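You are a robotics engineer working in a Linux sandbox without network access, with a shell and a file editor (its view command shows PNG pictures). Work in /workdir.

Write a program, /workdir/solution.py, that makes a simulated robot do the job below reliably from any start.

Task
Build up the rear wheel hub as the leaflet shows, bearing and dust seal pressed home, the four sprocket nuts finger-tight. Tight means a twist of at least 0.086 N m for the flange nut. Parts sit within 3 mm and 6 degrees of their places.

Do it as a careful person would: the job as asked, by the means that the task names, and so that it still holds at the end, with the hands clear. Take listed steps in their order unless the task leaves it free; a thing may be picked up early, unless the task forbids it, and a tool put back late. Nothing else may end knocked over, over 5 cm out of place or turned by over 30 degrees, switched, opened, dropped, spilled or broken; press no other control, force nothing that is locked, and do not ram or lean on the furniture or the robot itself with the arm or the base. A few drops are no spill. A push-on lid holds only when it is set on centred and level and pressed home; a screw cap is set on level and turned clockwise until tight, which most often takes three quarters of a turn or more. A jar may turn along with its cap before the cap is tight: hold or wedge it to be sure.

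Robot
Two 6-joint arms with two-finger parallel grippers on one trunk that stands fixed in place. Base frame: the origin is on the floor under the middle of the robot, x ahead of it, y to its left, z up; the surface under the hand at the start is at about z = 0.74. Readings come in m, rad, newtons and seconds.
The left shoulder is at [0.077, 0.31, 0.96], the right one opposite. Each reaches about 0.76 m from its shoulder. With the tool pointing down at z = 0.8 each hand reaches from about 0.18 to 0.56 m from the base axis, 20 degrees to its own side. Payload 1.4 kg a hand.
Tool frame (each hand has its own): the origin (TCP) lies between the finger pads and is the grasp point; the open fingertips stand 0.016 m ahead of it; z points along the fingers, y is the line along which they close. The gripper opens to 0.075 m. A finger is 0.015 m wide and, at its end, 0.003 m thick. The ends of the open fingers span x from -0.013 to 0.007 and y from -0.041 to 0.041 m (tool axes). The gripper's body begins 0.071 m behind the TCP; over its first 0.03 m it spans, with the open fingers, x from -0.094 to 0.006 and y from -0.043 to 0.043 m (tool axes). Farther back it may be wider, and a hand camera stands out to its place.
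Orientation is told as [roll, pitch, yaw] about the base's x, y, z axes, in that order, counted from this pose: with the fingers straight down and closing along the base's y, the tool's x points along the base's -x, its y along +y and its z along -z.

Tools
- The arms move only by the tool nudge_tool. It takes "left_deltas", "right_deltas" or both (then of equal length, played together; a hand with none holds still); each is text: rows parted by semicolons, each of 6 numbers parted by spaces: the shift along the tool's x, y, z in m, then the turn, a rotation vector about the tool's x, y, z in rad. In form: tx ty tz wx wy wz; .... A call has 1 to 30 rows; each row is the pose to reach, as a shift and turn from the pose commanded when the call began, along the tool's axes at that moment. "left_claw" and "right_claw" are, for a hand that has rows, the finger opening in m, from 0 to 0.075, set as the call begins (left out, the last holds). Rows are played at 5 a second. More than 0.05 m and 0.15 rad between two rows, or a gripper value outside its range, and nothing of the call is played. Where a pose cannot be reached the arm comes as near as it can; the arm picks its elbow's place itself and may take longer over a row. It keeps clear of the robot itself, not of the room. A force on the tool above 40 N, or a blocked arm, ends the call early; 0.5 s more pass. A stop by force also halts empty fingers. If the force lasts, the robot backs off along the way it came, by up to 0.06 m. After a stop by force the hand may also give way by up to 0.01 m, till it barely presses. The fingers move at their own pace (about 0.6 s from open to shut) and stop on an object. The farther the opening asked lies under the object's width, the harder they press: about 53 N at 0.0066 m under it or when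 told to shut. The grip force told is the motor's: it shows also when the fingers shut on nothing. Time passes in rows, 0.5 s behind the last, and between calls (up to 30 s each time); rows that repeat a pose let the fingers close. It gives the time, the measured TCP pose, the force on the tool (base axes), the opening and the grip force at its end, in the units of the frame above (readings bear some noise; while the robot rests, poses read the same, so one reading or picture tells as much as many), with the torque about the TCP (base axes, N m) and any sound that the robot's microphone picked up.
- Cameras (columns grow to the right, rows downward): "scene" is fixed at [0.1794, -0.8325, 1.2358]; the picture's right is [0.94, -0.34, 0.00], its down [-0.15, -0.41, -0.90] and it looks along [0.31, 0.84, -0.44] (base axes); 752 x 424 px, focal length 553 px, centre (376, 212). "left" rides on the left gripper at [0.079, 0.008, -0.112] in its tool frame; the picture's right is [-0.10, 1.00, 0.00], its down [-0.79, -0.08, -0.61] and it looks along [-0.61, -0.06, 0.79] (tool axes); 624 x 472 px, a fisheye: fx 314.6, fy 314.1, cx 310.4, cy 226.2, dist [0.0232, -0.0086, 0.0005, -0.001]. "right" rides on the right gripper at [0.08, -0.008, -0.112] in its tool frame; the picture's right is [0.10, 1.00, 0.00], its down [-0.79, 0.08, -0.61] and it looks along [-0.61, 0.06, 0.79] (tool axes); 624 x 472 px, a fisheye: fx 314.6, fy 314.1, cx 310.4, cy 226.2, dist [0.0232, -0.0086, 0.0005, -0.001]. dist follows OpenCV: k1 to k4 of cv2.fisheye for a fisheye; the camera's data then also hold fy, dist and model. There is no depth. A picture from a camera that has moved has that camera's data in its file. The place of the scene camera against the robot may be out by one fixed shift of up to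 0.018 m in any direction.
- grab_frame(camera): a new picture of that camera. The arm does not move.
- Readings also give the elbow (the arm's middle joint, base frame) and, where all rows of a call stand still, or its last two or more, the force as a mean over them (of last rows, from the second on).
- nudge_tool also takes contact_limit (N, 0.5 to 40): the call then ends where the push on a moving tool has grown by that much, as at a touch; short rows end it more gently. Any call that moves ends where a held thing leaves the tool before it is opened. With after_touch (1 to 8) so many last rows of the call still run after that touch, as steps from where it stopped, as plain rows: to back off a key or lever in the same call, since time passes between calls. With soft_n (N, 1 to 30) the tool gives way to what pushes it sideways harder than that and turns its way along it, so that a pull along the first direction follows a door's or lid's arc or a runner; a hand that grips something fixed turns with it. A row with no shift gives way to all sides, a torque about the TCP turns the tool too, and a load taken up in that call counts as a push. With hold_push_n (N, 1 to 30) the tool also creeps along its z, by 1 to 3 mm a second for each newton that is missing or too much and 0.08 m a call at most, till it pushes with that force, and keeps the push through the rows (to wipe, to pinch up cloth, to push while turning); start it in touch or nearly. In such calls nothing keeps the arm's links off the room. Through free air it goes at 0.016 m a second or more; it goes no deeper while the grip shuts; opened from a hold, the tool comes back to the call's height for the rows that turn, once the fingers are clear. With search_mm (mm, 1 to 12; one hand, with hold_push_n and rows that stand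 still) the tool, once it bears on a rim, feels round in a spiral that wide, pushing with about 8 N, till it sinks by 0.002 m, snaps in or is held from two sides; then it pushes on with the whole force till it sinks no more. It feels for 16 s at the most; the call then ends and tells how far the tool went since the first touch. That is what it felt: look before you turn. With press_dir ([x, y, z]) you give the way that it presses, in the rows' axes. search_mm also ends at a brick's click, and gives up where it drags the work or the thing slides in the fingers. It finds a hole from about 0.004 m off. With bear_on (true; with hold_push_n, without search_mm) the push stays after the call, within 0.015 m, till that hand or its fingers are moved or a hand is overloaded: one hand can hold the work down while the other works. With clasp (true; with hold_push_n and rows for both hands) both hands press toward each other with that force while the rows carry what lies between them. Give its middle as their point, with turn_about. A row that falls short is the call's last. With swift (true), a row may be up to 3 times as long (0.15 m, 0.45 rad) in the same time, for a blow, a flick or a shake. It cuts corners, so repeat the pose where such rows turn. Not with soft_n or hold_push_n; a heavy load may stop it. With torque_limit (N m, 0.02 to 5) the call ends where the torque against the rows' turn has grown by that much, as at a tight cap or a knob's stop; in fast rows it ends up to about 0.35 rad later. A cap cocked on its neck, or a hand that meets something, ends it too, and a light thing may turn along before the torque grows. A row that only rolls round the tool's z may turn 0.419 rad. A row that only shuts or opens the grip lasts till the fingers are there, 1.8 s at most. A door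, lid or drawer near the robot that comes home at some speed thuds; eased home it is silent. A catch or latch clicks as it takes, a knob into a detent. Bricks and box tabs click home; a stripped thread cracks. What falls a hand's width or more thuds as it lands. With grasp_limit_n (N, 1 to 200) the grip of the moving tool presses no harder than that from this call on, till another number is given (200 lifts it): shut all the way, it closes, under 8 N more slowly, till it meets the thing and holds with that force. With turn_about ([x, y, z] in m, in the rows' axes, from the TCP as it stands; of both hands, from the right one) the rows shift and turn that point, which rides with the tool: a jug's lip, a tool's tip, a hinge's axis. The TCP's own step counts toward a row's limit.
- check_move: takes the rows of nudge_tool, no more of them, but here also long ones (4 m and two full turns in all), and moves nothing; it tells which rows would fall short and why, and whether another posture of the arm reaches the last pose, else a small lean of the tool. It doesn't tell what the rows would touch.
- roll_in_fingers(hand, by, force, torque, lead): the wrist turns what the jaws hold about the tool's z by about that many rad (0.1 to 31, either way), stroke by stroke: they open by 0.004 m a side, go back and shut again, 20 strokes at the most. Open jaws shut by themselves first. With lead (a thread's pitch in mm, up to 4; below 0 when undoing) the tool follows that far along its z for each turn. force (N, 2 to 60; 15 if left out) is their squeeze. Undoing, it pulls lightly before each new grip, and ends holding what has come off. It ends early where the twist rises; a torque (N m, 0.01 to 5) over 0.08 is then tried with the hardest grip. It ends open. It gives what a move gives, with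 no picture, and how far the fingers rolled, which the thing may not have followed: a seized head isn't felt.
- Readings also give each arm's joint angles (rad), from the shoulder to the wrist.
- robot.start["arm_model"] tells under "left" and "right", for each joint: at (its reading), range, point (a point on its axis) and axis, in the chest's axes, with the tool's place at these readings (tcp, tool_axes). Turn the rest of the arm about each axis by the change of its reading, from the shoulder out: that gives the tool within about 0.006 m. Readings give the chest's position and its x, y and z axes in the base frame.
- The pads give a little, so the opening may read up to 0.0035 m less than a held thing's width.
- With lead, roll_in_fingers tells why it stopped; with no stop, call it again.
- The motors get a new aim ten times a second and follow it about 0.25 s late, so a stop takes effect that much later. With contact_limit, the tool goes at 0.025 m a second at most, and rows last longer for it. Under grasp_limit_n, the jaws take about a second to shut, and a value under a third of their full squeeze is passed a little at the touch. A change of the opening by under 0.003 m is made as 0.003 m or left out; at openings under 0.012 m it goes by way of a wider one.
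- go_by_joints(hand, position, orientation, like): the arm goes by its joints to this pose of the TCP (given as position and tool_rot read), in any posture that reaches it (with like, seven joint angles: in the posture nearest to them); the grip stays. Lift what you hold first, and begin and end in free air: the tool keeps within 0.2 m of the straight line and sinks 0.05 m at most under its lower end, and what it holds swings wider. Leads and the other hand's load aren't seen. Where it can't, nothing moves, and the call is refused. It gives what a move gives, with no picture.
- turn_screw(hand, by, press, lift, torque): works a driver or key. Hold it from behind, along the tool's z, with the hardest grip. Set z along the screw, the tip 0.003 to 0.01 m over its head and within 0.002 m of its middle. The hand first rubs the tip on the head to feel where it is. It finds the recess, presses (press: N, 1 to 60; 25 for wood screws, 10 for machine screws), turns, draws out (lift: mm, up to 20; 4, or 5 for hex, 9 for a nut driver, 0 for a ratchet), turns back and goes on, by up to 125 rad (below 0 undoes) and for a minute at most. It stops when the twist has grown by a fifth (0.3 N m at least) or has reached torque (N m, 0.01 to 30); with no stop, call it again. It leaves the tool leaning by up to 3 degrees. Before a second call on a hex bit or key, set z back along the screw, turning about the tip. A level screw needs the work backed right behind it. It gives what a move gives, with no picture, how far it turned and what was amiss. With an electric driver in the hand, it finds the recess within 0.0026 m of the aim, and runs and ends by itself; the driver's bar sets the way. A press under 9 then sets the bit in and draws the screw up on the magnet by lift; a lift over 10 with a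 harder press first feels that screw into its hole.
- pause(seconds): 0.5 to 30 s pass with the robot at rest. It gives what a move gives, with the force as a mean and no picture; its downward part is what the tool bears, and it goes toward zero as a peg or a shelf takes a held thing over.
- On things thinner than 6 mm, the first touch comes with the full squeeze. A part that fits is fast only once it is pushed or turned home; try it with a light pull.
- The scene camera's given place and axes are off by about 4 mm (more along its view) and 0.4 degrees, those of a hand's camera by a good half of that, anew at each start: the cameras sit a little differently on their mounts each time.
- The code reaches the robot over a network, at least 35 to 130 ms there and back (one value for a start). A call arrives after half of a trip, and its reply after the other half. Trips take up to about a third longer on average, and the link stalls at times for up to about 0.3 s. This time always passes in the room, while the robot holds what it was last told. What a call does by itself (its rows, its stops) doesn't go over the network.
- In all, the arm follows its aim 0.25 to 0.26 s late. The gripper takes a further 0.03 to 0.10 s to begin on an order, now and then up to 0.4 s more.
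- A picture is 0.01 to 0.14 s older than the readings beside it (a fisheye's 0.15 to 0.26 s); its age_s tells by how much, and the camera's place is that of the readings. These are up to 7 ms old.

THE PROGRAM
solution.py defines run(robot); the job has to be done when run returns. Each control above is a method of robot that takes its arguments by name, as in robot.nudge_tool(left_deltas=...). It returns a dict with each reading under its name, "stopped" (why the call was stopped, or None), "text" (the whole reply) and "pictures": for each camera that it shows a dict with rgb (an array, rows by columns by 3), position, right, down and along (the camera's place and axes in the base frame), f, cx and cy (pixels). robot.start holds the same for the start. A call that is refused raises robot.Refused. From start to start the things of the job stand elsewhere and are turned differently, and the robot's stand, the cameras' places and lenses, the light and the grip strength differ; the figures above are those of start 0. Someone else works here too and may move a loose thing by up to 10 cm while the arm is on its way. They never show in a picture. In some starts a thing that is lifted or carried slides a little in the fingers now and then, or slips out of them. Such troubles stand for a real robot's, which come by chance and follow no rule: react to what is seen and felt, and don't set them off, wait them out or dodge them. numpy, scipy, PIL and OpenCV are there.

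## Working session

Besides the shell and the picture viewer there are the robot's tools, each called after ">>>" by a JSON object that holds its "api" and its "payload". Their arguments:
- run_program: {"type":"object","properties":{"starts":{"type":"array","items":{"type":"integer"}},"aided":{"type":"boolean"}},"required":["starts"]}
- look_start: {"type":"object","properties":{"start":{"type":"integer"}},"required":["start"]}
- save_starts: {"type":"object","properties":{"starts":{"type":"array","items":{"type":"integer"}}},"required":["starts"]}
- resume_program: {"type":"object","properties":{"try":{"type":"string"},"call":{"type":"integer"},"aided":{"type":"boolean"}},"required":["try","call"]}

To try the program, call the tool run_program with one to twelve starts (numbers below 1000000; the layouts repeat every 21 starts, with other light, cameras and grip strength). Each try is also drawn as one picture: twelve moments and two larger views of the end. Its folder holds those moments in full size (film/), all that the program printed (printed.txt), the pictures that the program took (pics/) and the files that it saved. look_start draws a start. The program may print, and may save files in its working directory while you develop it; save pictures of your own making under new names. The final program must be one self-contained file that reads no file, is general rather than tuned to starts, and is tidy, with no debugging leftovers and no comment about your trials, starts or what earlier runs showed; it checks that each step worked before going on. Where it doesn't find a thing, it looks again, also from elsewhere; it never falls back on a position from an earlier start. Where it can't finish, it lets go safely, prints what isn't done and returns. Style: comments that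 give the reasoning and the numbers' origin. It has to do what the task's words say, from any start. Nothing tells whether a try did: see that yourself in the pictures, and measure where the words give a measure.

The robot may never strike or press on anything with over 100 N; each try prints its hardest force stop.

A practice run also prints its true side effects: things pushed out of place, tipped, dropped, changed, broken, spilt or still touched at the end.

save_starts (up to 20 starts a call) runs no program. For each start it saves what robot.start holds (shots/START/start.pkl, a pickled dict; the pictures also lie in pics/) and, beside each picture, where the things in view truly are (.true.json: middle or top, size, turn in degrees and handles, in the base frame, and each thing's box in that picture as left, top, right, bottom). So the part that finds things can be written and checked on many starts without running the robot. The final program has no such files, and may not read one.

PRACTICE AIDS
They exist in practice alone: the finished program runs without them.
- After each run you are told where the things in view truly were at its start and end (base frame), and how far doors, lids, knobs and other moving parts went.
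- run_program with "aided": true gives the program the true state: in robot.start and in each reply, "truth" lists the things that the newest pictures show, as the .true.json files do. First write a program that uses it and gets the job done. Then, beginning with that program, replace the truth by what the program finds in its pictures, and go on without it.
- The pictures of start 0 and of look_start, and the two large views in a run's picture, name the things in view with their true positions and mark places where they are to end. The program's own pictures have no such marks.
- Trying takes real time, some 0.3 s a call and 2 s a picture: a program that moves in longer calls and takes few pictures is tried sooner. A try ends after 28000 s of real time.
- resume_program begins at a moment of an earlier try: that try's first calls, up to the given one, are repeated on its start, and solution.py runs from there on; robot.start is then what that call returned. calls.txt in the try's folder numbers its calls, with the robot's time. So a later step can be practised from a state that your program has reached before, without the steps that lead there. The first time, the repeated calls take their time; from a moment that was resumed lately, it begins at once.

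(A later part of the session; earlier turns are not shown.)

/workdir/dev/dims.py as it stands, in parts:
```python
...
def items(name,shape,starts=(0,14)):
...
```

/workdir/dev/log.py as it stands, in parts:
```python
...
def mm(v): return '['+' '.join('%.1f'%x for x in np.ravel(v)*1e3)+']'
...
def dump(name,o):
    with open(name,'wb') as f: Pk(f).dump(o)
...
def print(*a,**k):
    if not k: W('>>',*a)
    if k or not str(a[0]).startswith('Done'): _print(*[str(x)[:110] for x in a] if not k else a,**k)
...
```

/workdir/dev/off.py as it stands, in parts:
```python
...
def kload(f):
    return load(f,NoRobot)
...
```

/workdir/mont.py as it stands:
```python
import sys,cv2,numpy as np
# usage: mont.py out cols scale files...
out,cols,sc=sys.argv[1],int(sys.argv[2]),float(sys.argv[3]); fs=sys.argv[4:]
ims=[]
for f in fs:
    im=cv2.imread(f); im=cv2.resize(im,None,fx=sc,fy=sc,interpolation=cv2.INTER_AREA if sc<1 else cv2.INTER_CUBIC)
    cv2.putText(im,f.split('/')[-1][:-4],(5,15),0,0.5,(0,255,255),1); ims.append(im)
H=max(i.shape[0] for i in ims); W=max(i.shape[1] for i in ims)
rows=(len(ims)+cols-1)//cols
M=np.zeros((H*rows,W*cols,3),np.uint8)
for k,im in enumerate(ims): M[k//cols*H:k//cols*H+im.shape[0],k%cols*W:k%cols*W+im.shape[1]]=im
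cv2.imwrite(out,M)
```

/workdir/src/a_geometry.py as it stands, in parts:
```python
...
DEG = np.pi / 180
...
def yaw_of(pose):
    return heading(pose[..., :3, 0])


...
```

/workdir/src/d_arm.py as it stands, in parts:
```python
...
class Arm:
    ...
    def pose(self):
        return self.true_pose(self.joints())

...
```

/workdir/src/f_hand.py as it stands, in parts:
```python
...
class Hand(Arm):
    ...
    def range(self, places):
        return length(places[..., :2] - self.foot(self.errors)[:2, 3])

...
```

```bash
cd /workdir; sed -n '193,400p' runs/064_start186/log.txt | grep -v 'patch\|stroke\|lag\|find' | cut -c1-150 | head -75
```

```text
#482 t817 >> Setback: the grip on the nut is 16.1 mm wide
#487 t823 identify nut [397.5 -467.5] -> 0 [65. 35. 12.] [0.72, 0.56, 0.48] TRUE ('[-0.5 2.5 0.0]', 0, 'h12')
#487 t823 fetch nut right lean 0.00 cost 0.09 [397.9 -468.9] -> [390.8 -42.5]
#494 t838 identify nut [397.9 -468.9] -> 0 [59. 17. -4.] [0.65, 0.45, 0.38] TRUE ('[-0.9 3.9 -0.1]', 0, 'h12')
#498 t843 sight nut m 0.59 moved [0.1 -0.2 0.7 0.0 0.0 -1.7] z 0.7
#498 t843 miss [-0.0 -0.1 -0.7 0.1 0.0 -1.8]
#500 t846 grip w15.0 m 0.54 off [0.2 0.2 -0.1 0.1 -0.3 4.4]
#504 t855 gauge [2.6 -1.1 52.5 -0.2 0.4 1.9] m 0.62 0.63 w15.0 TRUE-est [0.7 -1.8 3.3] h13
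#506 t858 gauge [6.4 0.6 47.1 -0.2 -0.4 2.0] m 0.69 0.62 w15.0 TRUE-est [1.3 -1.6 3.7] h12
#509 t861 gauge [7.7 -0.7 37.3 -0.2 -0.3 3.2] m 0.70 0.60 w15.0 TRUE-est [0.6 -1.5 3.5] h12
#509 t861 touch -3.651
#511 t863 gauge [-0.0 -0.4 48.7 -0.1 -0.3 0.6] m 0.79 0.62 w15.0 TRUE-est [0.2 0.4 -0.1] h12
#514 t867 gauge [0.3 -0.3 38.3 -0.1 0.1 -0.1] m 0.82 0.64 w15.0 TRUE-est [0.1 0.4 -0.6] h13
#519 t872 height nut 8.2 tilt 0.9 m 0.83 TRUE-est [0.2 0.3 0.3] h12
#529 t908 height nut 7.1 tilt 0.4 m 0.87 TRUE-est [-0.8 -0.7 -0.5] h12
#536 t938 height nut 6.0 tilt 0.8 m 0.83 TRUE-est [0.5 0.1 -0.4] h12
#543 t970 height nut 5.1 tilt 0.7 m 0.85 TRUE-est [-0.5 0.0 -0.3] h12
#550 t1002 height nut 3.9 tilt 1.0 m 0.85 TRUE-est [-0.3 -0.1 -0.1] h12
#557 t1034 height nut 1.6 tilt 1.0 m 0.86 TRUE-est [0.4 -0.2 -0.2] h12
#564 t1067 height nut 0.9 tilt 0.9 m 0.73 TRUE-est [-0.2 -0.1 -0.4] h12
#565 t1070   said: stopped in row 6 (right hand): the torque grew by the amount asked; the commanded pose is now the measured one
#575 t1081   base m 0.68 [0.2 -1.3 -0.1 -0.1 -0.3 -1.8]
#575 t1081 height nut 0.9 tilt 2.4 m 0.77 TRUE-est [-0.0 -0.6 -0.5] h12
#575 t1081 >> Done: nut 1
#575 t1081 CHECKPOINT 11
#576 t1083 fetch nut right lean 0.00 cost 0.11 [450.2 -441.8] -> [343.5 -117.8]
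#583 t1095 identify nut [450.2 -441.8] -> 0 [58. 21. 10.] [0.64, 0.46, 0.46] TRUE ('[-1.2 2.8 -0.3]', 0, 'h12')
#585 t1098 sight nut m 0.58 moved [0.2 -0.3 0.4 0.0 0.0 -2.7] z 0.4
#587 t1100 miss [-0.5 0.3 -0.1 -0.2 0.0 2.2]
#588 t1103 >> Setback: the grip on the nut is 16.1 mm wide
#593 t1110 identify nut [450.0 -442.5] -> 0 [56. 33. 10.] [0.66, 0.55, 0.47] TRUE ('[-1.0 3.5 0.0]', 0, 'h12')
#593 t1110 fetch nut right lean 0.00 cost 0.13 [449.0 -443.7] -> [344.1 -118.7]
#600 t1123 identify nut [449.0 -443.7] -> 0 [59. 17. -5.] [0.64, 0.47, 0.37] TRUE ('[-0.0 4.7 -0.3]', 0, 'h12')
#602 t1126 sight nut m 0.54 moved [-0.4 0.1 0.5 0.0 0.0 -0.4] z 0.5
#604 t1128 miss [0.6 -1.1 -0.2 0.0 0.2 -0.5]
#606 t1131 grip w15.0 m 0.56 off [0.2 -0.8 0.1 0.1 -0.2 4.7]
#610 t1140 gauge [0.9 -1.0 55.9 0.1 -0.3 0.9] m 0.74 0.69 w15.0 TRUE-est [1.1 -0.9 2.3] h13
#612 t1142 gauge [6.0 -1.4 47.9 -0.2 0.1 0.2] m 0.70 0.71 w15.0 TRUE-est [1.1 -1.6 2.3] h13
#615 t1146 gauge [6.3 -1.1 38.5 -0.1 0.1 0.9] m 0.76 0.72 w15.0 TRUE-est [0.4 -1.2 2.8] h12
#615 t1146 touch -2.477
#617 t1148 gauge [1.6 0.7 44.8 -0.3 -0.1 1.2] m 0.81 0.68 w15.0 TRUE-est [0.3 -0.1 0.4] h12
#619 t1150 gauge [-0.5 -0.5 47.2 -0.3 -0.1 0.9] m 0.77 0.68 w15.0 TRUE-est [0.5 0.5 0.0] h13
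#622 t1154 gauge [0.8 -0.3 38.3 0.3 -0.3 0.5] m 0.87 0.66 w15.0 TRUE-est [-0.6 0.1 1.0] h12
#627 t1159 height nut 8.2 tilt 0.4 m 0.87 TRUE-est [0.3 0.1 0.6] h12
#637 t1195 height nut 7.0 tilt 0.2 m 0.84 TRUE-est [0.7 1.0 -0.1] h12
#644 t1226 height nut 5.8 tilt 0.8 m 0.85 TRUE-est [0.6 0.9 -0.0] h12
#651 t1259 height nut 4.6 tilt 0.6 m 0.82 TRUE-est [-0.1 0.8 0.4] h12
#658 t1291 height nut 3.6 tilt 1.0 m 0.79 TRUE-est [-0.3 1.0 0.4] h12
#665 t1322 height nut 1.8 tilt 0.6 m 0.85 TRUE-est [0.0 0.6 0.2] h12
#672 t1354 height nut 1.1 tilt 1.2 m 0.86 TRUE-est [1.1 0.8 -0.1] h12
#673 t1358   said: stopped in row 6 (right hand): the torque grew by the amount asked; the commanded pose is now the measured one
#683 t1368 height nut 1.4 tilt 2.0 m 0.81 TRUE-est [0.1 0.6 -0.6] h12
#683 t1368 >> Done: nut 2
#683 t1368 CHECKPOINT 12
#684 t1371 fetch nut right lean 0.00 cost 0.17 [525.7 -501.6] -> [329.2 -54.6]
#690 t1384 identify nut [525.7 -501.6] -> 0 [63. 18. -7.] [0.67, 0.43, 0.36] TRUE ('[-1.7 0.6 0.1]', 0, 'h12')
#690 t1384 sight nut m 0.67 moved [-3.1 -3.7 0.6 0.0 0.0 0.9] z 0.6
#690 t1384 sight nut m 0.64 moved [-0.1 -3.9 0.8 0.0 0.0 -1.6] z 0.8
#694 t1389 miss [-0.3 -0.5 -2.8 0.0 0.1 -1.6]
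#696 t1391 sight nut m 0.59 moved [0.4 0.5 0.7 0.0 0.0 0.4] z 0.7
#696 t1391 miss [-0.6 1.7 -1.5 -0.0 0.1 0.4]
#698 t1394 sight nut m 0.56 moved [0.0 0.4 0.9 0.0 0.0 -0.9] z 0.9
#698 t1394 miss [-0.4 -1.0 -1.4 -0.5 -0.0 -1.0]
#699 t1396 >> Setback: the grip on the nut is 16.1 mm wide
#704 t1405 identify nut [527.5 -505.0] -> 0 [62. 16.  4.] [0.72, 0.45, 0.43] TRUE ('[-2.5 3.0 0.0]', 0, 'h12')
#704 t1405 fetch nut right lean 0.00 cost 0.42 [527.4 -505.9] -> [328.3 -54.9]
#711 t1422 identify nut [527.4 -505.9] -> 0 [71. 22.  2.] [0.71, 0.46, 0.41] TRUE ('[-2.4 3.9 -0.3]', 0, 'h12')
#711 t1422 sight nut m 0.70 moved [-3.5 -0.5 0.5 0.0 0.0 0.4] z 0.5
#715 t1427 miss [-0.7 -0.2 -2.1 0.1 -0.1 -0.2]
#717 t1430 sight nut m 0.60 moved [0.1 -0.1 1.0 0.0 0.0 -0.8] z 1.0
#717 t1430 miss [0.0 -0.1 -1.2 -0.2 0.0 -1.0]
#718 t1432 >> Setback: the grip on the nut is 16.1 mm wide
#723 t1441 identify nut [527.5 -505.0] -> 0 [53. 17. -5.] [0.67, 0.45, 0.37] TRUE ('[-1.5 2.0 0.0]', 0, 'h12')
#723 t1441 fetch nut right lean 0.00 cost 0.67 [528.4 -506.7] -> [328.8 -55.1]
#730 t1458 identify nut [528.4 -506.7] -> 0 [69. 35.  8.] [0.69, 0.54, 0.44] TRUE ('[-2.4 3.7 -0.4]', 0, 'h12')
```

```bash
cd /workdir; grep -n -B22 -A14 "isn't in its place" runs/064_start178/log.txt | grep -v patch | cut -c1-170 | head -80
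```

```text
322-#787 t1651 >> Done: nut 3
323-#787 t1651 CHECKPOINT 13
324-#788 t1654 ferry nut right lean 0.35 cost 0.67 [577.9 -469.2] -> [480.0 -400.0]
325-#796 t1667 miss [0.8 -0.6 -0.7 -0.0 0.2 1.8]
326-#798 t1670 grip w14.4 m 0.72 off [-1.0 0.9 0.0 0.3 0.4 -6.6]
327-#807 t1685 fetch nut right lean 0.00 cost 0.14 [481.6 -400.4] -> [378.0 12.7]
328-#814 t1699 sight nut m 0.74 moved [-2.9 0.0 0.1 0.0 0.0 3.1] z 0.1
329-#818 t1704 miss [-1.0 -0.1 -1.1 -0.2 -0.1 0.1]
330-#820 t1706 grip w14.8 m 0.67 off [-0.5 0.7 1.6 0.1 -0.0 -5.3]
331-#824 t1715 gauge [-0.2 0.4 56.8 -0.0 0.5 -1.2] m 0.75 0.59 w14.8 TRUE-est [0.2 -0.6 1.6] h12
332-#826 t1718 gauge [2.3 5.5 48.2 -0.1 0.2 -0.3] m 0.73 0.59 w14.8 TRUE-est [0.5 -0.3 1.2] h13
333-#829 t1721 gauge [2.5 5.6 38.2 0.1 0.1 -1.0] m 0.81 0.57 w14.8 TRUE-est [0.1 -0.5 2.1] h12
334-#829 t1721 touch -2.804
335-#831 t1724 gauge [-0.0 0.9 43.3 0.3 -0.1 -0.6] m 0.80 0.55 w14.8 TRUE-est [-0.3 1.6 -1.0] h12
336-#833 t1726 gauge [-0.3 0.7 45.9 0.1 -0.0 -0.5] m 0.77 0.60 w14.8 TRUE-est [-0.4 0.7 -0.7] h12
337-#835 t1729 gauge [0.7 -1.5 48.4 -0.2 -0.5 1.1] m 0.79 0.59 w14.8 TRUE-est [-0.5 1.4 -1.0] h13
338-#837 t1731 gauge [0.0 0.4 45.7 -0.5 0.4 -0.8] m 0.76 0.60 w14.8 TRUE-est [0.0 1.1 -1.2] h13
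339-#840 t1734   held m 0.37 slid [0.3 0.1 -0.0 0.0 0.0 -0.3]
340-#840 t1734 gauge [0.5 1.0 35.1 0.3 0.0 -1.4] m 0.37 0.57 w14.8 TRUE-est [-3.7 10.9 -6.7] h24
341-#845 t1740 height nut 10.5 tilt 1.3 m 0.41 TRUE-est [-5.2 11.8 -13.5] h25
342-#848 t1746 height nut 2.6 tilt 1.0 m 0.43 TRUE-est [-4.9 12.3 -6.1] h25
343-#851 t1753 height nut 6.5 tilt 1.1 m 0.43 TRUE-est [-5.3 11.5 -9.0] h25
344:#851 t1753 >> Setback: the nut isn't in its place
345-#856 t1766 find nut [0.378 0.013] ['nut']
346-#860 t1774 sight nut m 0.41 moved [5.0 -6.2 0.4 0.0 0.0 24.2] z 75.7
347-#860 t1774 sight nut m 0.55 moved [-4.9 6.0 -0.4 0.0 0.0 28.4] z 75.0
348-#860 t1774 aloft nut 0 s 0.85 [0.41 0.55] [372.1 24.2 815.0] tilt 0 TRUE ('[-2.1 -4.2 -2.0]', 46, 'h25')
349-#860 t1774 sight nut m 0.40 moved [0.0 0.0 0.0 0.0 0.0 0.0] z 75.4
350-#860 t1774 sight nut m 0.57 moved [0.0 -0.1 -0.0 0.0 0.0 4.6] z 75.3
351-#860 t1774 aloft nut 0 s 0.73 [0.4  0.57] [372.1 24.3 815.3] tilt 0 TRUE ('[-2.1 -4.3 -2.3]', 46, 'h25')
352-#862 t1786 find nut [0.378 0.013] ['nut']
353-#865 t1794 find nut [ 0.4  -0.12] ['nut']
354-#868 t1803 find nut [0.55 0.04] ['nut']
355-#870 t1806 find nut [0.4 0.2] ['nut']
356-#874 t1816 find nut [ 0.55 -0.12] ['nut']
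357-#878 t1827 find nut [0.55 0.2 ] ['nut']
358-#882 t1836 find nut [ 0.7 -0.6] ['nut']
--
461-#1130 t2383 find nut [0.4  0.52] ['nut']
462-#1134 t2391 find nut [ 0.4  -0.28] ['nut']
463-#1138 t2398 find nut [0.55 0.52] ['nut']
464-#1140 t2401 find nut [0.7  0.36] ['nut']
465-#1142 t2404 find nut [0.55 0.2 ] ['nut']
466-#1146 t2415 find nut [ 0.55 -0.12] ['nut']
467-#1150 t2425 find nut [0.55 0.04] ['nut']
468-#1152 t2429 find nut [0.4  0.36] ['nut']
469-#1155 t2434 find nut [0.4 0.2] ['nut']
470-#1159 t2442 find nut [ 0.4  -0.12] ['nut']
471-#1162 t2450 find nut [0.55 0.36] ['nut']
472-#1165 t2456 find nut [0.4  0.04] ['nut']
473-#1170 t2469 sight nut m 0.65 moved [-3.4 -5.5 -0.9 0.0 0.0 -17.7] z 74.5
474-#1170 t2469 sight nut m 0.50 moved [-2.6 4.1 -0.1 0.0 0.0 18.2] z 75.3
475-#1170 t2469 aloft nut 1 s 0.76 [0.65 0.5 ] [373.1 19.0 815.3] tilt 0 TRUE ('[-3.1 1.0 -2.3]', 46, 'h25')
476-#1170 t2469 sight nut m 0.40 moved [0.0 0.0 0.0 0.0 0.0 0.0] z 75.4
477-#1170 t2469 sight nut m 0.53 moved [0.5 -0.2 -0.5 0.0 0.0 -7.4] z 74.9
478-#1170 t2469 aloft nut 1 s 0.74 [0.4  0.53] [379.1 20.4 814.9] tilt 0 TRUE ('[-9.1 -0.4 -1.9]', 46, 'h25')
479-#1170 t2469 >> Setback: no nut lies on the bench
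480-#1172 t2479 height nut -0.4 tilt 0.5 m 0.40 TRUE-est [-4.3 11.6 -2.4] h25
481-#1175 t2484 height nut 5.9 tilt 1.0 m 0.43 TRUE-est [-5.1 12.1 -9.2] h25
482-#1178 t2490 height nut 0.7 tilt 0.5 m 0.37 TRUE-est [-4.9 11.3 -3.2] h25
483:#1178 t2490 >> Setback: the nut isn't in its place
484-#1183 t2504 find nut [0.378 0.013] ['nut']
485-#1187 t2512 sight nut m 0.36 moved [0.0 0.0 0.0 0.0 0.0 0.0] z 75.8
486-#1187 t2512 sight nut m 0.58 moved [-0.0 0.0 -0.2 0.0 0.0 -0.1] z 75.7
487-#1187 t2512 aloft nut 0 s 0.84 [0.36 0.58] [372.1 24.2 815.7] tilt 0 TRUE ('[-2.1 -4.2 -2.7]', 46, 'h25')
488-#1187 t2512 sight nut m 0.36 moved [0.0 0.0 0.0 0.0 0.0 0.0] z 75.8
489-#1187 t2512 sight nut m 0.58 moved [-0.0 0.0 -0.2 0.0 0.0 0.1] z 75.7
490-#1187 t2512 aloft nut 0 s 0.73 [0.36 0.58] [372.1 24.3 815.7] tilt 0 TRUE ('[-2.1 -4.3 -2.7]', 46, 'h25')
491-#1189 t2524 find nut [0.378 0.013] ['nut']
492-#1192 t2532 find nut [ 0.4  -0.12] ['nut']
493-#1195 t2541 find nut [0.55 0.04] ['nut']
494-#1197 t2545 find nut [0.4 0.2] ['nut']
495-#1201 t2554 find nut [ 0.55 -0.12] ['nut']
496-#1205 t2565 find nut [0.55 0.2 ] ['nut']
497-#1209 t2574 find nut [ 0.7 -0.6] ['nut']
```

```bash
cd /workdir; sed -n '497,900p' runs/064_start178/log.txt | grep -v 'patch\|stroke\|lag\|find\|sight' | cut -c1-140 | grep -v 'height nut' | tail -62; ls runs/064_start178/d | grep '^083[5-9]\|^084'; python mont.py v/m.png 3 1 runs/064_start178/d/0837_gauge.jpg runs/064_start178/d/0840_held.jpg runs/064_start178/d/0845_height.jpg
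```

```text
#1779 t3744 grip w10.3 m 0.69 off [3.1 2.3 -0.5 0.2 -0.6 0.1]
#1783 t3753 gauge [0.6 -1.2 48.3 0.1 -0.6 -0.0] m 0.68 0.73 w10.3 TRUE-est [-1.3 0.7 1.7] h8
#1785 t3755 gauge [1.6 0.5 41.8 -0.3 -0.2 -0.4] m 0.76 0.72 w10.3 TRUE-est [-0.8 1.3 1.2] h9
#1787 t3758 gauge [2.3 0.4 40.2 -0.3 -0.2 -0.1] m 0.76 0.71 w10.3 TRUE-est [-1.4 0.7 1.8] h9
#1789 t3760 gauge [1.2 0.5 38.5 -0.0 0.2 -0.1] m 0.75 0.71 w10.3 TRUE-est [-1.4 1.3 1.5] h9
#1791 t3763 gauge [1.8 -0.3 42.9 0.2 -0.1 -0.0] m 0.71 0.73 w10.3 TRUE-est [-0.7 1.1 1.2] h9
#1793 t3765 gauge [0.4 -0.4 42.0 0.1 0.1 -0.1] m 0.76 0.75 w10.3 TRUE-est [-1.4 0.7 1.0] h9
#1796 t3769 gauge [3.0 -0.5 35.8 -0.2 0.1 -0.1] m 0.79 0.71 w10.3 TRUE-est [-0.7 0.8 1.2] h9
#1798 t3771 gauge [1.1 1.7 41.0 0.2 0.2 0.3] m 0.77 0.72 w10.3 TRUE-est [-1.0 1.2 1.0] h9
#1800 t3774 gauge [-0.4 0.2 39.8 0.2 0.1 0.1] m 0.81 0.71 w10.3 TRUE-est [-1.1 1.2 1.2] h9
#1803 t3777 gauge [4.1 0.7 35.9 0.1 -0.2 0.4] m 0.80 0.70 w10.3 TRUE-est [-0.5 1.3 1.1] h9
#1805 t3780 gauge [1.1 0.3 42.1 0.0 -0.1 0.1] m 0.78 0.74 w10.3 TRUE-est [-1.2 1.3 0.9] h9
#1807 t3782 gauge [0.5 -0.1 42.2 0.0 -0.0 -0.2] m 0.81 0.75 w10.3 TRUE-est [-0.5 1.3 0.8] h9
#1810 t3786 gauge [3.7 0.4 35.9 0.0 0.3 0.1] m 0.80 0.72 w10.3 TRUE-est [-0.6 1.1 1.2] h9
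#1812 t3788 gauge [0.8 1.9 39.2 0.1 0.1 0.1] m 0.80 0.70 w10.3 TRUE-est [-0.7 0.9 0.8] h9
#1814 t3791 gauge [0.9 -0.0 43.7 0.4 -0.4 0.2] m 0.75 0.74 w10.3 TRUE-est [-1.3 0.6 1.3] h8
#1816 t3793 gauge [0.5 -0.4 43.8 -0.2 -0.1 -0.1] m 0.76 0.74 w10.3 TRUE-est [-0.8 0.9 1.1] h9
#1819 t3797 gauge [2.5 -0.7 35.9 0.1 0.4 0.1] m 0.83 0.71 w9.9 TRUE-est [-0.4 0.7 1.1] h9
#1821 t3799 gauge [1.5 -0.0 41.5 -0.0 0.1 0.1] m 0.79 0.72 w9.9 TRUE-est [-1.1 0.6 0.5] h10
#1823 t3802 gauge [1.3 -0.5 43.4 -0.2 -0.1 -0.2] m 0.80 0.73 w9.9 TRUE-est [-0.8 1.1 1.6] h9
#1825 t3804 gauge [1.0 0.4 43.3 -0.0 0.2 0.1] m 0.80 0.72 w9.9 TRUE-est [-0.8 1.1 0.7] h10
#1827 t3807 gauge [1.1 0.2 42.0 -0.1 -0.0 -0.1] m 0.79 0.70 w9.9 TRUE-est [-0.7 1.4 0.9] h9
#1829 t3809 gauge [0.4 1.3 41.5 0.2 0.2 0.1] m 0.80 0.69 w9.9 TRUE-est [-0.5 1.1 0.5] h10
#1831 t3812 gauge [0.8 1.0 42.3 0.1 -0.1 0.2] m 0.81 0.72 w9.9 TRUE-est [-0.8 1.5 0.7] h9
#1834 t3815 gauge [2.8 0.0 35.8 0.2 0.4 -0.1] m 0.80 0.72 w9.9 TRUE-est [-1.2 1.0 1.2] h9
#1836 t3818 gauge [1.7 1.2 42.2 0.1 -0.1 -0.1] m 0.76 0.74 w9.9 TRUE-est [-1.0 1.4 0.8] h9
#1838 t3820 gauge [1.3 0.1 43.5 0.2 -0.4 -0.0] m 0.76 0.75 w9.9 TRUE-est [-1.2 1.4 0.5] h9
#1840 t3823 gauge [2.1 0.2 45.2 -0.0 -0.3 0.1] m 0.77 0.72 w9.9 TRUE-est [-1.1 0.6 0.8] h9
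#1842 t3826 gauge [0.8 0.5 42.4 0.1 0.2 0.1] m 0.79 0.76 w9.9 TRUE-est [-0.9 0.8 0.6] h9
#1845 t3829 gauge [3.0 -0.0 36.2 0.2 0.0 -0.0] m 0.79 0.72 w9.9 TRUE-est [-0.8 1.1 0.8] h9
#1851 t3843 height seal 4.0 tilt 1.0 m 0.54 TRUE-est [0.2 0.3 -2.0] h8
#1855 t3851 press 4 False [-0.4 -0.1 -0.4 0.0 -0.2 -0.2]
#1856 t3852 press 10 False [-0.4 -0.4 -1.1 0.0 -0.2 -0.1]
#1857 t3854 press 14 False [-0.2 -0.8 -2.0 0.0 -0.2 -0.2]
#1858 t3855 press 18 False [-0.3 -1.0 -2.4 -0.1 -0.3 -0.2]
#1859 t3856   said: heard: snap
#1859 t3856 press 22 True [-0.0 -0.9 -3.6 -0.0 -0.4 -0.2]
#1861 t3858 tips -1.086
#1866 t3865 height seal 1.4 tilt 1.7 m 0.60 TRUE-est [0.0 0.7 -0.4] h8
#1866 t3865 >> Done: dust seal
#1866 t3865 CHECKPOINT 15
#1867 t3868 >> Done: bearing still fast
#1867 t3868 CHECKPOINT 16
#1868 t3869 fetch collar left lean 0.00 cost 0.07 [378.6 138.9] -> [373.2 -32.4]
#1880 t3892 miss [-2.4 0.1 -0.7 -0.1 0.2 -0.4]
#1882 t3894 miss [-1.8 -0.3 -0.2 0.2 -0.0 -0.3]
#1884 t3896 grip w20.9 m 0.67 off [-1.4 0.8 0.5 -0.0 -0.2 -0.2]
#1888 t3903 gauge [-0.3 0.5 51.5 0.1 -0.5 -0.1] m 0.71 0.67 w20.9 TRUE-est [-0.7 0.3 2.5] h22
#1890 t3905 gauge [1.5 3.2 44.6 0.1 0.0 -0.2] m 0.70 0.67 w20.9 TRUE-est [-0.3 0.1 2.4] h22
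#1893 t3909 gauge [2.2 3.5 35.6 -0.0 -0.1 -0.4] m 0.71 0.66 w20.9 TRUE-est [-0.5 0.5 2.4] h22
#1893 t3909 touch -0.4226
#1895 t3912 gauge [1.9 0.4 41.7 0.3 -0.3 0.0] m 0.73 0.67 w20.9 TRUE-est [-0.8 0.4 1.3] h23
#1897 t3914 gauge [2.0 1.3 38.1 0.1 -0.1 0.2] m 0.71 0.66 w20.9 TRUE-est [-0.0 0.8 1.9] h22
#1899 t3917 gauge [0.4 -0.9 43.4 -0.4 -0.2 -0.2] m 0.75 0.66 w20.9 TRUE-est [-1.1 0.4 1.6] h23
#1901 t3919 gauge [0.2 -0.7 42.4 -0.3 -0.1 -0.0] m 0.76 0.66 w20.9 TRUE-est [-0.9 0.5 1.6] h23
#1904 t3923 gauge [1.0 -1.2 28.0 0.3 -0.2 -0.2] m 0.66 0.68 w20.9 TRUE-est [-0.5 0.1 2.0] h23
#1909 t3933 height collar 0.7 tilt 1.1 m 0.62 TRUE-est [0.2 0.0 0.3] h22
#1909 t3933 >> Done: collar
#1909 t3933 CHECKPOINT 17
#1910 t3936 >> Done: bearing fast at the end
#1910 t3936 CHECKPOINT 18
#1913 t3943 >> ALL DONE t=3943
0835_gauge.jpg
0837_gauge.jpg
0840_gauge.jpg
0840_held.jpg
0845_height.jpg
0848_height.jpg
```

View /workdir/v/m.png

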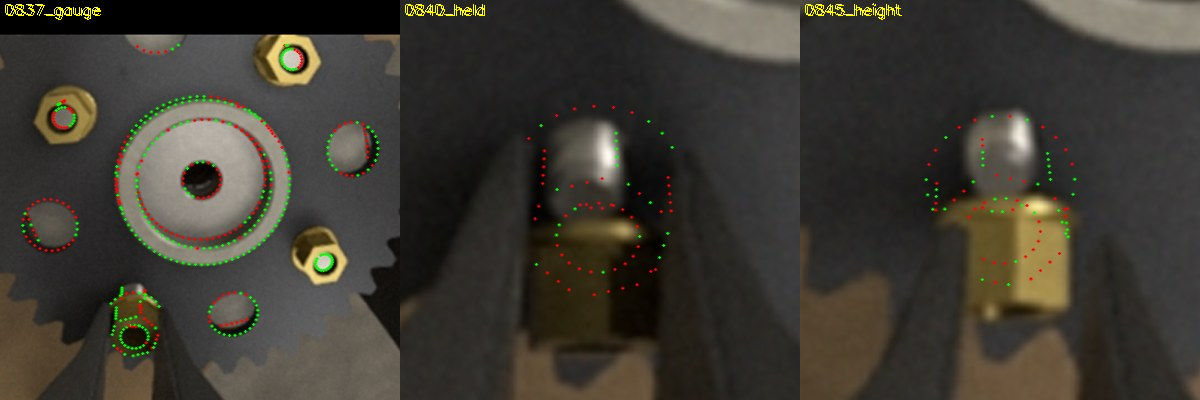

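```bash
cd /workdir; cat > /tmp/st.py <<'E'
import glob,re,numpy as np,collections
L=collections.defaultdict(list); T=collections.defaultdict(list); N=collections.defaultdict(list)
for f in sorted(glob.glob('/workdir/runs/05[36]_*/log.txt')+glob.glob('/workdir/runs/06[04]_*/log.txt')):
    kind=None; prev=None; rows=[]
    lines=open(f).read().split('\n'); cnt=0
    for i,l in enumerate(lines):
        m=re.match(r'#(\d+) t\d+ fetch (\w+)',l)
        if m: kind=m[2]; prev=None; cnt=0
        m=re.match(r'#(\d+) t\d+ touch (\S+)',l)
        if m: T[kind].append((float(m[2]),f[14:26]))
        m=re.match(r'#(\d+) t\d+ gauge \[(.*?)\] m (\S+) (\S+) w(\S+)(?: TRUE-est \[(.*?)\] h(\d+))?',l)
        if m:
            n=int(m[1]); v=np.array(m[2].split(),float); tr=np.array(m[6].split(),float) if m[6] else np.full(3,np.nan)
            nxt=[x for x in lines[i+1:i+4] if not re.match(r'#\d+ t\d+   ',x)][0]
            if prev and n-prev[0]==3 and 'touch' not in nxt:
                acc='gauge' not in nxt and 'Setback' not in nxt; cnt+=1
                L[kind].append((acc,v,float(m[3]),prev[2],tr,f[14:26],n,prev[1]))
                if acc: N[kind].append(cnt)
            prev=(n,v,float(m[3]))
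for k,r in L.items():
    a=[x for x in r if x[0]]; ms=sorted((x[2],round(x[2]/x[3],2)) for x in a)
    print(k,len(r),len(a),'landings',dict(sorted(collections.Counter(N[k]).items())),'lowest matches',ms[:6])
for k,t in T.items():
    v=np.array([x[0] for x in t]); print('touch',k,len(v),'mean %.1f sd %.1f'%(v.mean(),v.std()),np.percentile(v,[0,5,50,95,100]).round(1))
print('sprocket (est z, true z, true xy):')
print(' '.join('%s%.1f/%.1f/%.1f'%('*'*x[0],x[1][2],x[1][2]+x[4][2],np.hypot(*(x[1][:2]+x[4][:2]))) for x in sorted(L['sprocket'],key=lambda x:x[1][2])))
import pickle; pickle.dump(dict(L),open('/tmp/L.pkl','wb'))
E
python /tmp/st.py
```

```text
tube 50 48 landings {1: 46, 2: 2} lowest matches [(0.38, 0.69), (0.41, 0.73), (0.43, 0.78), (0.45, 0.74), (0.45, 0.76), (0.45, 0.85)]
bearing 62 48 landings {1: 46, 2: 2} lowest matches [(0.5, 0.75), (0.52, 0.9), (0.54, 1.15), (0.58, 1.14), (0.6, 1.11), (0.62, 1.17)]
damper 220 187 landings {1: 171, 2: 8, 3: 5, 5: 2, 6: 1} lowest matches [(0.31, 0.97), (0.33, 0.49), (0.33, 0.52), (0.35, 0.59), (0.37, 0.54), (0.41, 0.59)]
carrier 52 45 landings {1: 42, 2: 3} lowest matches [(0.44, 0.88), (0.52, 1.0), (0.65, 0.97), (0.65, 0.98), (0.65, 1.0), (0.66, 1.02)]
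sprocket 67 43 landings {1: 35, 2: 6, 3: 1, 5: 1} lowest matches [(0.36, 1.12), (0.38, 0.95), (0.55, 0.75), (0.64, 0.98), (0.66, 0.92), (0.69, 0.95)]
nut 182 168 landings {1: 161, 2: 6, 3: 1} lowest matches [(0.37, 0.49), (0.55, 0.73), (0.58, 0.78), (0.59, 1.09), (0.63, 1.05), (0.69, 0.9)]
seal 63 40 landings {1: 32, 2: 5, 3: 1, 6: 2} lowest matches [(0.62, 0.82), (0.62, 0.85), (0.64, 0.86), (0.64, 1.0), (0.65, 0.83), (0.65, 0.84)]
collar 56 40 landings {1: 31, 2: 4, 3: 3, 4: 2} lowest matches [(0.44, 0.73), (0.5, 0.81), (0.51, 0.75), (0.54, 0.83), (0.56, 0.92), (0.57, 0.77)]
touch tube 48 mean -0.9 sd 1.1 [-4.5 -2.8 -0.7  0.5  0.7]
touch bearing 50 mean -0.6 sd 0.6 [-1.9 -1.7 -0.5  0.2  1.9]
touch nut 169 mean -1.2 sd 1.4 [-4.8 -3.3 -1.1  0.8  3.6]
touch collar 40 mean 0.4 sd 0.9 [-1.8 -0.9  0.4  1.6  3.4]
sprocket (est z, true z, true xy):
*35.4/34.0/1.6 *35.7/35.0/0.2 *36.5/36.0/1.9 *36.5/36.0/0.6 *36.6/36.0/0.5 *36.6/36.0/0.9 *36.7/36.0/0.6 *36.7/36.0/1.3 *36.8/36.0/1.0 *36.9/36.0/0.8 *36.9/37.0/1.1 *36.9/37.0/0.1 *37.0/35.0/0.3 *37.0/28.0/0.2 *37.1/35.0/1.4 *37.2/37.0/0.1 *37.4/36.0/0.5 *37.4/36.0/0.8 *37.4/37.0/0.7 *37.4/37.0/0.5 *37.5/36.0/1.3 *37.5/36.0/0.3 *37.5/36.0/1.1 *37.5/37.0/1.2 *37.6/36.0/0.0 *37.6/36.0/1.1 *37.6/37.0/0.5 *37.7/36.0/1.9 *37.8/37.0/0.4 *37.8/37.0/0.6 *37.8/37.0/1.5 *37.9/37.0/0.3 *37.9/38.0/1.1 *38.0/37.0/1.1 *38.1/37.0/1.0 *38.1/37.0/0.5 *38.1/37.0/2.2 *38.1/38.0/0.3 *38.2/38.0/0.6 *38.3/38.0/1.3 *39.1/39.0/0.9 *39.2/37.1/3.1 *39.4/41.0/0.9 39.7/39.0/0.5 39.8/39.0/1.0 39.8/39.0/0.6 39.9/39.0/0.8 39.9/41.0/1.2 40.0/39.1/0.5 40.1/40.0/1.8 40.1/40.0/1.1 40.2/39.0/1.8 40.3/41.0/0.6 40.5/41.0/1.2 40.8/41.0/2.5 40.9/40.0/0.5 41.0/41.0/1.6 41.1/41.0/2.2 41.3/41.0/2.7 41.4/40.0/1.5 41.4/41.0/1.6 41.4/40.9/0.3 41.5/41.0/2.6 41.7/41.0/0.4 41.9/41.0/0.9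 41.9/41.0/0.7 42.6/41.0/0.8
```

```bash
cd /workdir; cat > /tmp/t2.py <<'E'
exec(open('/workdir/dev/off.py').read())
for n in (507,516,533,542,549,562):
    o=kload('/workdir/runs/064_start176/k/%04d_gauge.pkl'%n); T={t['name']:t for t in o['truth']}
    s,c=T['chain sprocket'],T['sprocket carrier']
    print(n,'true yaw',s['yaw'],c['yaw'],'est',round(yaw_of(o['fit'].pose)/DEG,1),round(yaw_of(o['base'].pose)/DEG,1),s['centre'],c['centre'],s['foot_top_z'],c['foot_top_z'],s.get('tilt'),c.get('tilt'), mm(o['fit'].pose[:3,3]), mm(o['base'].pose[:3,3]))
E
python /tmp/t2.py; python mont.py v/m.png 3 1.3 runs/064_start176/d/0533_gauge.jpg runs/064_start176/d/0542_gauge.jpg runs/064_start176/d/0562_gauge.jpg
```

```text
507 true yaw 76.0 -104.0 est 165.7 76.0 [0.371, -0.043, 0.828] [0.372, -0.044, 0.806] [0.824, 0.831] [0.785, 0.826] 0 0 [373.0 -43.6 825.8] [372.7 -43.3 785.6]
516 true yaw 75.0 -104.0 est 165.5 75.7 [0.371, -0.043, 0.828] [0.372, -0.044, 0.806] [0.825, 0.831] [0.785, 0.826] 0 0 [373.4 -43.7 825.6] [373.3 -43.7 785.5]
533 true yaw 76.0 -104.0 est 166.1 76.0 [0.371, -0.041, 0.829] [0.372, -0.044, 0.806] [0.826, 0.832] [0.785, 0.826] 0 0 [372.1 -41.2 827.0] [372.3 -43.0 785.6]
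542 true yaw 76.0 -104.0 est 166.3 75.7 [0.374, -0.044, 0.829] [0.372, -0.044, 0.806] [0.826, 0.833] [0.785, 0.827] 0 0 [375.2 -43.6 827.3] [372.6 -42.9 785.5]
549 true yaw 76.0 -104.0 est 165.9 75.9 [0.372, -0.045, 0.828] [0.372, -0.044, 0.806] [0.824, 0.831] [0.785, 0.826] 0 0 [373.3 -44.4 825.7] [372.7 -43.3 785.9]
562 true yaw 76.0 -104.0 est 166.2 75.9 [0.372, -0.042, 0.829] [0.372, -0.044, 0.806] [0.826, 0.832] [0.785, 0.826] 0 0 [373.2 -41.8 827.2] [372.7 -43.1 785.5]
```

View /workdir/v/m.png

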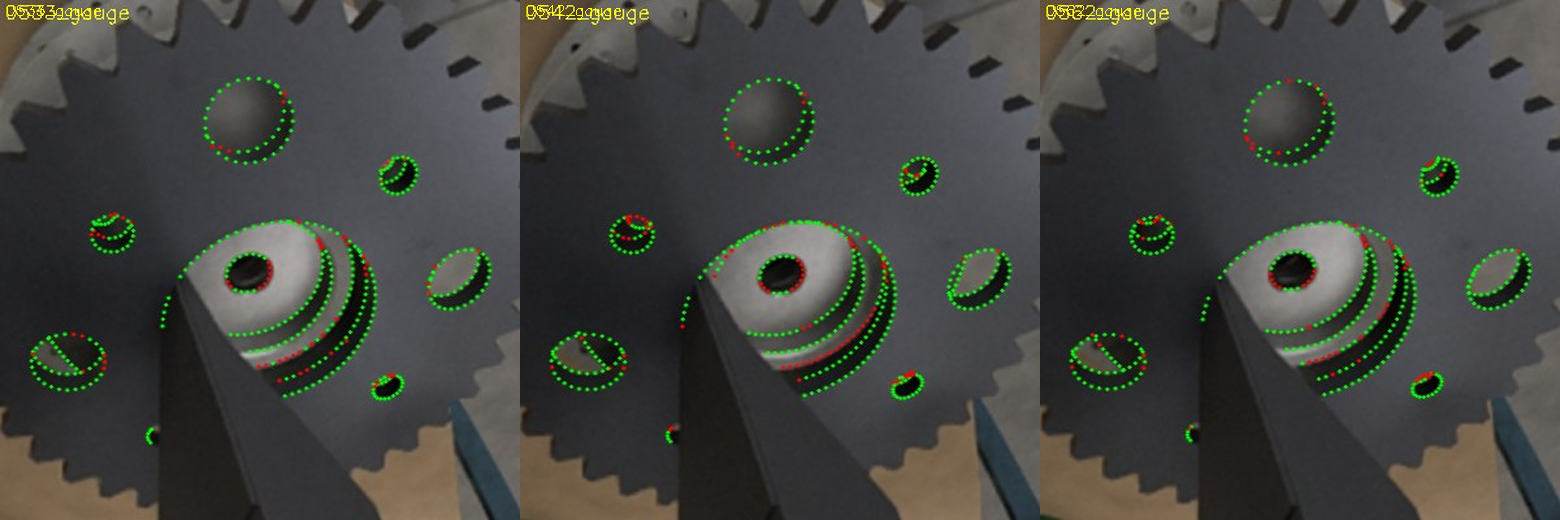

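```bash
cd /workdir; cat > /tmp/st2.py <<'E'
import glob,re,numpy as np,collections
R=[]
for f in sorted(glob.glob('/workdir/runs/05[36]_*/log.txt')+glob.glob('/workdir/runs/06[04]_*/log.txt')):
    kind=None
    for l in open(f):
        m=re.match(r'#(\d+) t\d+ (fetch|ferry|flip) (\w+) \w+ lean (\S+)',l)
        if m: kind=m[3]; lean=float(m[4])
        m=re.match(r'#(\d+) t\d+ miss \[(.*?)\]',l)
        if m: miss=np.array(m[2].split(),float)
        m=re.match(r'#(\d+) t\d+ grip w(\S+) m \S+ off \[(.*?)\]',l)
        if m: w=float(m[2]); off=np.array(m[3].split(),float)
        m=re.match(r'#(\d+) t\d+ touch (\S+)',l)
        if m and kind=='nut': R.append((w,float(m[2]),off[2],off[5],lean,miss[2]))
R=np.array(R); tips=4.5-R[:,2]+R[:,1]
for lo,hi in ((0,11.5),(11.5,12.5),(12.5,13.5),(13.5,14.3),(14.3,14.7),(14.7,15.3),(15.3,17)):
    s=(R[:,0]>=lo)&(R[:,0]<hi)
    if s.any(): print(lo,hi,s.sum(),'tips z %.1f sd %.1f'%(tips[s].mean(),tips[s].std()),'|yaw| %.1f'%abs(R[s,3]).mean(),'lean %.2f'%R[s,4].mean())
for lo in range(-2,9): 
    s=(tips>=lo)&(tips<lo+1)
    if s.any(): print('tips',lo,s.sum(),np.percentile(R[s,0],(0,25,50,75,100)))
E
python /tmp/st2.py; grep -h 'grip w' runs/064_start1[78]*/log.txt | awk '{print $4}' | cut -c2-3 | sort | uniq -c | tr '\n' ' '; ls runs/064_start186/d | grep '046[45]\|050[04]'; python mont.py v/m.png 3 1.2 runs/064_start186/d/0464_sight.jpg runs/064_start186/d/0500_grip.jpg runs/064_start178/d/0820_grip.jpg
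```

```text
11.5 12.5 75 tips z 3.6 sd 1.1 |yaw| 1.1 lean 0.01
12.5 13.5 31 tips z 3.4 sd 1.0 |yaw| 1.2 lean 0.00
13.5 14.3 2 tips z 3.0 sd 0.4 |yaw| 8.4 lean 0.00
14.7 15.3 52 tips z 1.3 sd 1.0 |yaw| 5.0 lean 0.00
15.3 17 9 tips z 0.9 sd 0.6 |yaw| 1.1 lean 0.00
tips -1 4 [14.7  14.7  14.85 15.   15.  ]
tips 0 22 [14.8   14.9   15.    15.275 16.   ]
tips 1 33 [12.1 12.6 14.8 15.  16. ]
tips 2 31 [12.2  12.2  12.5  13.15 16.  ]
tips 3 46 [12.  12.2 12.3 12.5 15. ]
tips 4 26 [12.1 12.2 12.2 12.4 12.6]
tips 5 2 [12.2   12.275 12.35  12.425 12.5  ]
tips 6 5 [12.2 12.2 12.2 12.2 12.5]
      4 10      34 12       2 13      11 14       6 15       3 16      11 17       7 18       1 20      15 21       2 29       1 3.       3 30      42 31       9 32      10 33       4 34      14 35      13 4.       1 45       2 47      15 48       1 5.      16 51       1 56       2 7.       1 8.       9 9. 0464_sight.jpg
0500_grip.jpg
0504_gauge.jpg
```

View /workdir/v/m.png

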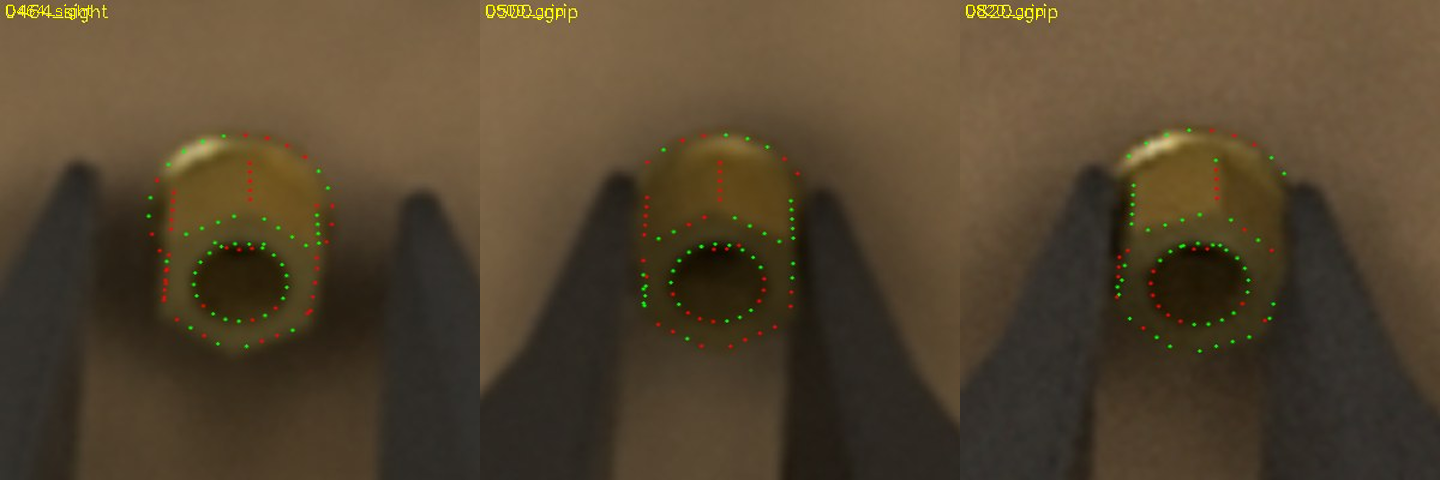

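```bash
cd /workdir; cat > /tmp/st3.py <<'E'
import glob,re,numpy as np,collections
R=collections.defaultdict(list); G=collections.defaultdict(list)
for f in sorted(glob.glob('/workdir/runs/05[36]_*/log.txt')+glob.glob('/workdir/runs/06[04]_*/log.txt')):
    kind=None
    for l in open(f):
        m=re.match(r'#(\d+) t\d+ (fetch|ferry|flip|drag) (\w+) \w+ lean (\S+)',l)
        if m: kind=m[3]; how=m[2]
        m=re.match(r'#(\d+) t\d+ gauge \[.*?\] m (\S+)',l)
        if m: R[kind].append((float(m[2]),f[14:26]+'#'+m[1]))
        m=re.match(r'#(\d+) t\d+ grip w(\S+) m \S+ off \[(.*?)\]',l)
        if m and how=='fetch': G[kind].append((float(m[2]),float(m[3].split()[2])))
for k,r in R.items(): r.sort(); print(k,len(r),np.percentile([x[0] for x in r],(1,5,50)).round(2),r[:4])
for k,g in G.items(): print(k,'w',np.percentile(np.array(g)[:,0],(0,5,25,50,75,95,100)).round(1),'off z',np.percentile(np.array(g)[:,1],(0,5,50,95,100)).round(1))
E
python /tmp/st3.py; grep -n -B9 -A3 "Setback" runs/064_start187/log.txt | grep -v 'patch\|identify' | cut -c1-170 | head -70
```

```text
tube 318 [0.34 0.41 0.55] [(0.29, '064_start186#136'), (0.32, '056_start128#139'), (0.34, '053_start70/#117'), (0.34, '053_start80/#144')]
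bearing 397 [0.48 0.52 0.67] [(0.45, '053_start80/#181'), (0.46, '053_start80/#179'), (0.47, '053_start80/#183'), (0.48, '053_start80/#174')]
damper 1150 [0.42 0.53 0.67] [(0.31, '056_start128#385'), (0.32, '056_start128#382'), (0.33, '056_start142#437'), (0.33, '064_start178#296')]
carrier 261 [0.35 0.37 0.7 ] [(0.3, '064_start187#486'), (0.34, '064_start187#527'), (0.35, '064_start187#488'), (0.35, '064_start187#515')]
sprocket 323 [0.36 0.38 0.79] [(0.31, '053_start68/#529'), (0.32, '064_start186#434'), (0.33, '064_start186#432'), (0.36, '060_start149#512')]
nut 1147 [0.56 0.64 0.78] [(0.37, '064_start178#840'), (0.51, '053_start63/#448'), (0.51, '064_start170#584'), (0.51, '064_start170#679')]
seal 328 [0.62 0.65 0.76] [(0.58, '060_start158#948'), (0.6, '060_start164#914'), (0.62, '053_start72/#968'), (0.62, '053_start80/#863')]
collar 344 [0.47 0.52 0.67] [(0.32, '060_start155#1067'), (0.44, '053_start75/#1024'), (0.46, '060_start155#1064'), (0.47, '060_start155#1069')]
tube w [17.5 17.5 17.7 17.9 18.1 18.3 18.4] off z [-1.7 -1.3  0.   1.4  1.8]
bearing w [34.7 34.7 35.  35.3 35.7 35.8 36. ] off z [-1.1 -1.   0.3  1.6  2.1]
damper w [29.6 31.  31.5 31.8 32.5 33.7 33.8] off z [-1.3  0.1  1.8  3.9  6. ]
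carrier w [51.3 51.3 51.4 51.5 51.5 51.7 51.7] off z [-1.4 -1.2  0.6  1.3  1.5]
sprocket w [46.6 46.9 47.3 48.  48.2 48.4 48.5] off z [-1.5 -1.1 -0.1  1.1  3.2]
nut w [12.  12.2 12.2 12.5 14.8 15.3 16. ] off z [-1.6 -0.8  0.6  1.8  2.7]
seal w [ 8.3  9.   9.4  9.7 10.2 10.6 10.8] off z [-1.9 -1.5  0.2  1.2  1.3]
collar w [20.9 21.1 21.2 21.4 21.5 21.6 21.8] off z [-1.4 -1.3  0.4  2.3  3.1]
31-#80 t197   YAW ERROR -4.4
32-#80 t197   base m 0.41 [-30.0 -65.0 4.1 -15.0 9.6 -2.1]
33-#87 t209 sight tube m 0.55 moved [0.1 0.8 0.9 0.0 0.0 -3.9] z 0.9
34-#87 t209 miss [-0.3 1.8 -1.3 0.0 0.1 -4.1]
35-#89 t211 sight tube m 0.55 moved [-0.0 -0.4 1.0 0.0 0.0 -3.2] z 1.0
36-#89 t211 miss [-0.6 0.5 0.6 0.2 -0.1 -3.1]
37-#91 t213 grip w18.3 m 0.67 off [-0.7 0.2 1.0 0.2 -0.5 -3.1]
38-#95 t221   base m 0.41 [12.9 19.7 -16.3 20.8 -11.4 1.7]
39-#95 t221 gauge [-5.8 -1.0 84.5 -19.9 -13.2 -1.2] m 0.63 0.41 w18.3 TRUE-est [5.1 10.0 -14.4] h39
40:#95 t221 >> Setback: the hand doesn't reach that far
43-#109 t242 find tube [0.481 0.319] []
44-#109 t242 site [ 0.365 -0.035] 0.06724 [ 0.359 -0.067]
45-#109 t242 drag hub right lean 0.00 cost 0.04 [358.8 -66.9] -> [366.3 -28.1]
46-#114 t253 sight hub m 0.37 moved [0.0 0.0 0.0 0.0 0.0 0.0] z -10.7
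47:#114 t253 >> Setback: the hub isn't where it was
49-#116 t256 find hub [ 0.359 -0.067] []
50-#116 t256 site [ 0.365 -0.035] 0.08032 [ 0.357 -0.073]
--
144-#370 t656 >> Done: damper 3
145-#370 t656 CHECKPOINT 7
146-#371 t657 ferry damper left lean 0.91 cost 2.28 [744.6 250.2] -> [480.0 280.0]
147-#376 t672 sight damper m 0.69 moved [-2.4 -2.3 3.0 0.0 0.0 -1.0] z 3.0
148-#378 t674 sight damper m 0.73 moved [-0.9 0.3 3.8 0.0 0.0 0.2] z 3.8
149-#380 t676 sight damper m 0.46 moved [1.5 -1.4 3.5 0.0 0.0 -1.5] z 3.5
150-#380 t676 miss [1.9 -1.0 -1.3 0.2 -0.0 -1.5]
151-#382 t678 sight damper m 0.49 moved [1.6 -1.9 3.0 0.0 0.0 -0.9] z 3.0
152-#382 t678 miss [0.9 -1.3 -2.4 -0.2 0.1 -1.0]
153:#382 t678 >> Setback: the hand doesn't reach that far
154-#383 t680 ferry damper left lean 0.91 cost 2.50 [744.4 244.9] -> [480.0 200.0]
155-#387 t688 sight damper m 0.71 moved [-0.9 4.5 2.8 0.0 0.0 3.4] z 2.8
156-#389 t690 sight damper m 0.75 moved [-0.3 0.9 3.8 0.0 0.0 0.1] z 3.8
157-#391 t692 sight damper m 0.49 moved [0.1 -0.3 3.9 0.0 0.0 -0.2] z 3.9
158-#391 t692 miss [-0.3 0.6 0.3 -0.0 0.1 -0.3]
159-#392 t695   said: stopped in row 1 (left hand): the held thing left the tool; the commanded pose is now the measured one
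160:#393 t697 >> Setback: the grip on the damper is 30.1 mm wide
163-#399 t704 find damper [0.743 0.25 ] []
--
260-#552 t932 gauge [-1.3 -1.3 67.7 -0.3 0.7 -0.0] m 0.36 0.86 w50.8 TRUE-est [-0.7 1.3 -17.7] h61
261-#554 t934   held m 0.38 slid [0.1 0.1 0.1 0.2 -0.1 -0.1]
262-#554 t934 gauge [-1.1 -1.1 67.8 -0.2 0.1 -0.2] m 0.38 0.83 w50.8 TRUE-est [-1.1 1.1 -17.8] h60
263-#556 t937   held m 0.41 slid [0.6 -0.0 0.1 0.0 -1.2 -0.2]
264-#556 t937 gauge [-1.8 1.3 71.5 0.9 -1.1 -0.4] m 0.41 0.81 w50.8 TRUE-est [-1.6 0.9 -15.5] h55
265-#558 t939   held m 0.41 slid [0.4 -0.1 0.1 -0.2 -0.7 -0.1]
266-#558 t939 gauge [-0.7 4.3 72.3 -0.2 -0.8 -0.3] m 0.41 0.79 w50.8 TRUE-est [-0.7 1.6 -15.3] h55
267-#560 t942   held m 0.41 slid [0.6 -0.2 0.1 -0.5 -1.1 0.1]
268-#560 t942 gauge [-1.0 4.0 72.3 0.2 -0.6 0.1] m 0.41 0.80 w50.8 TRUE-est [-1.1 1.0 -15.3] h55
269:#560 t942 >> Setback: the carrier doesn't line up
270-#565 t952   held m 0.34 slid [0.2 -0.3 0.0 -1.0 -0.2 0.3]
271-#574 t966 sight nut m 0.73 moved [2.6 0.8 0.4 0.0 0.0 -2.2] z 0.4
```

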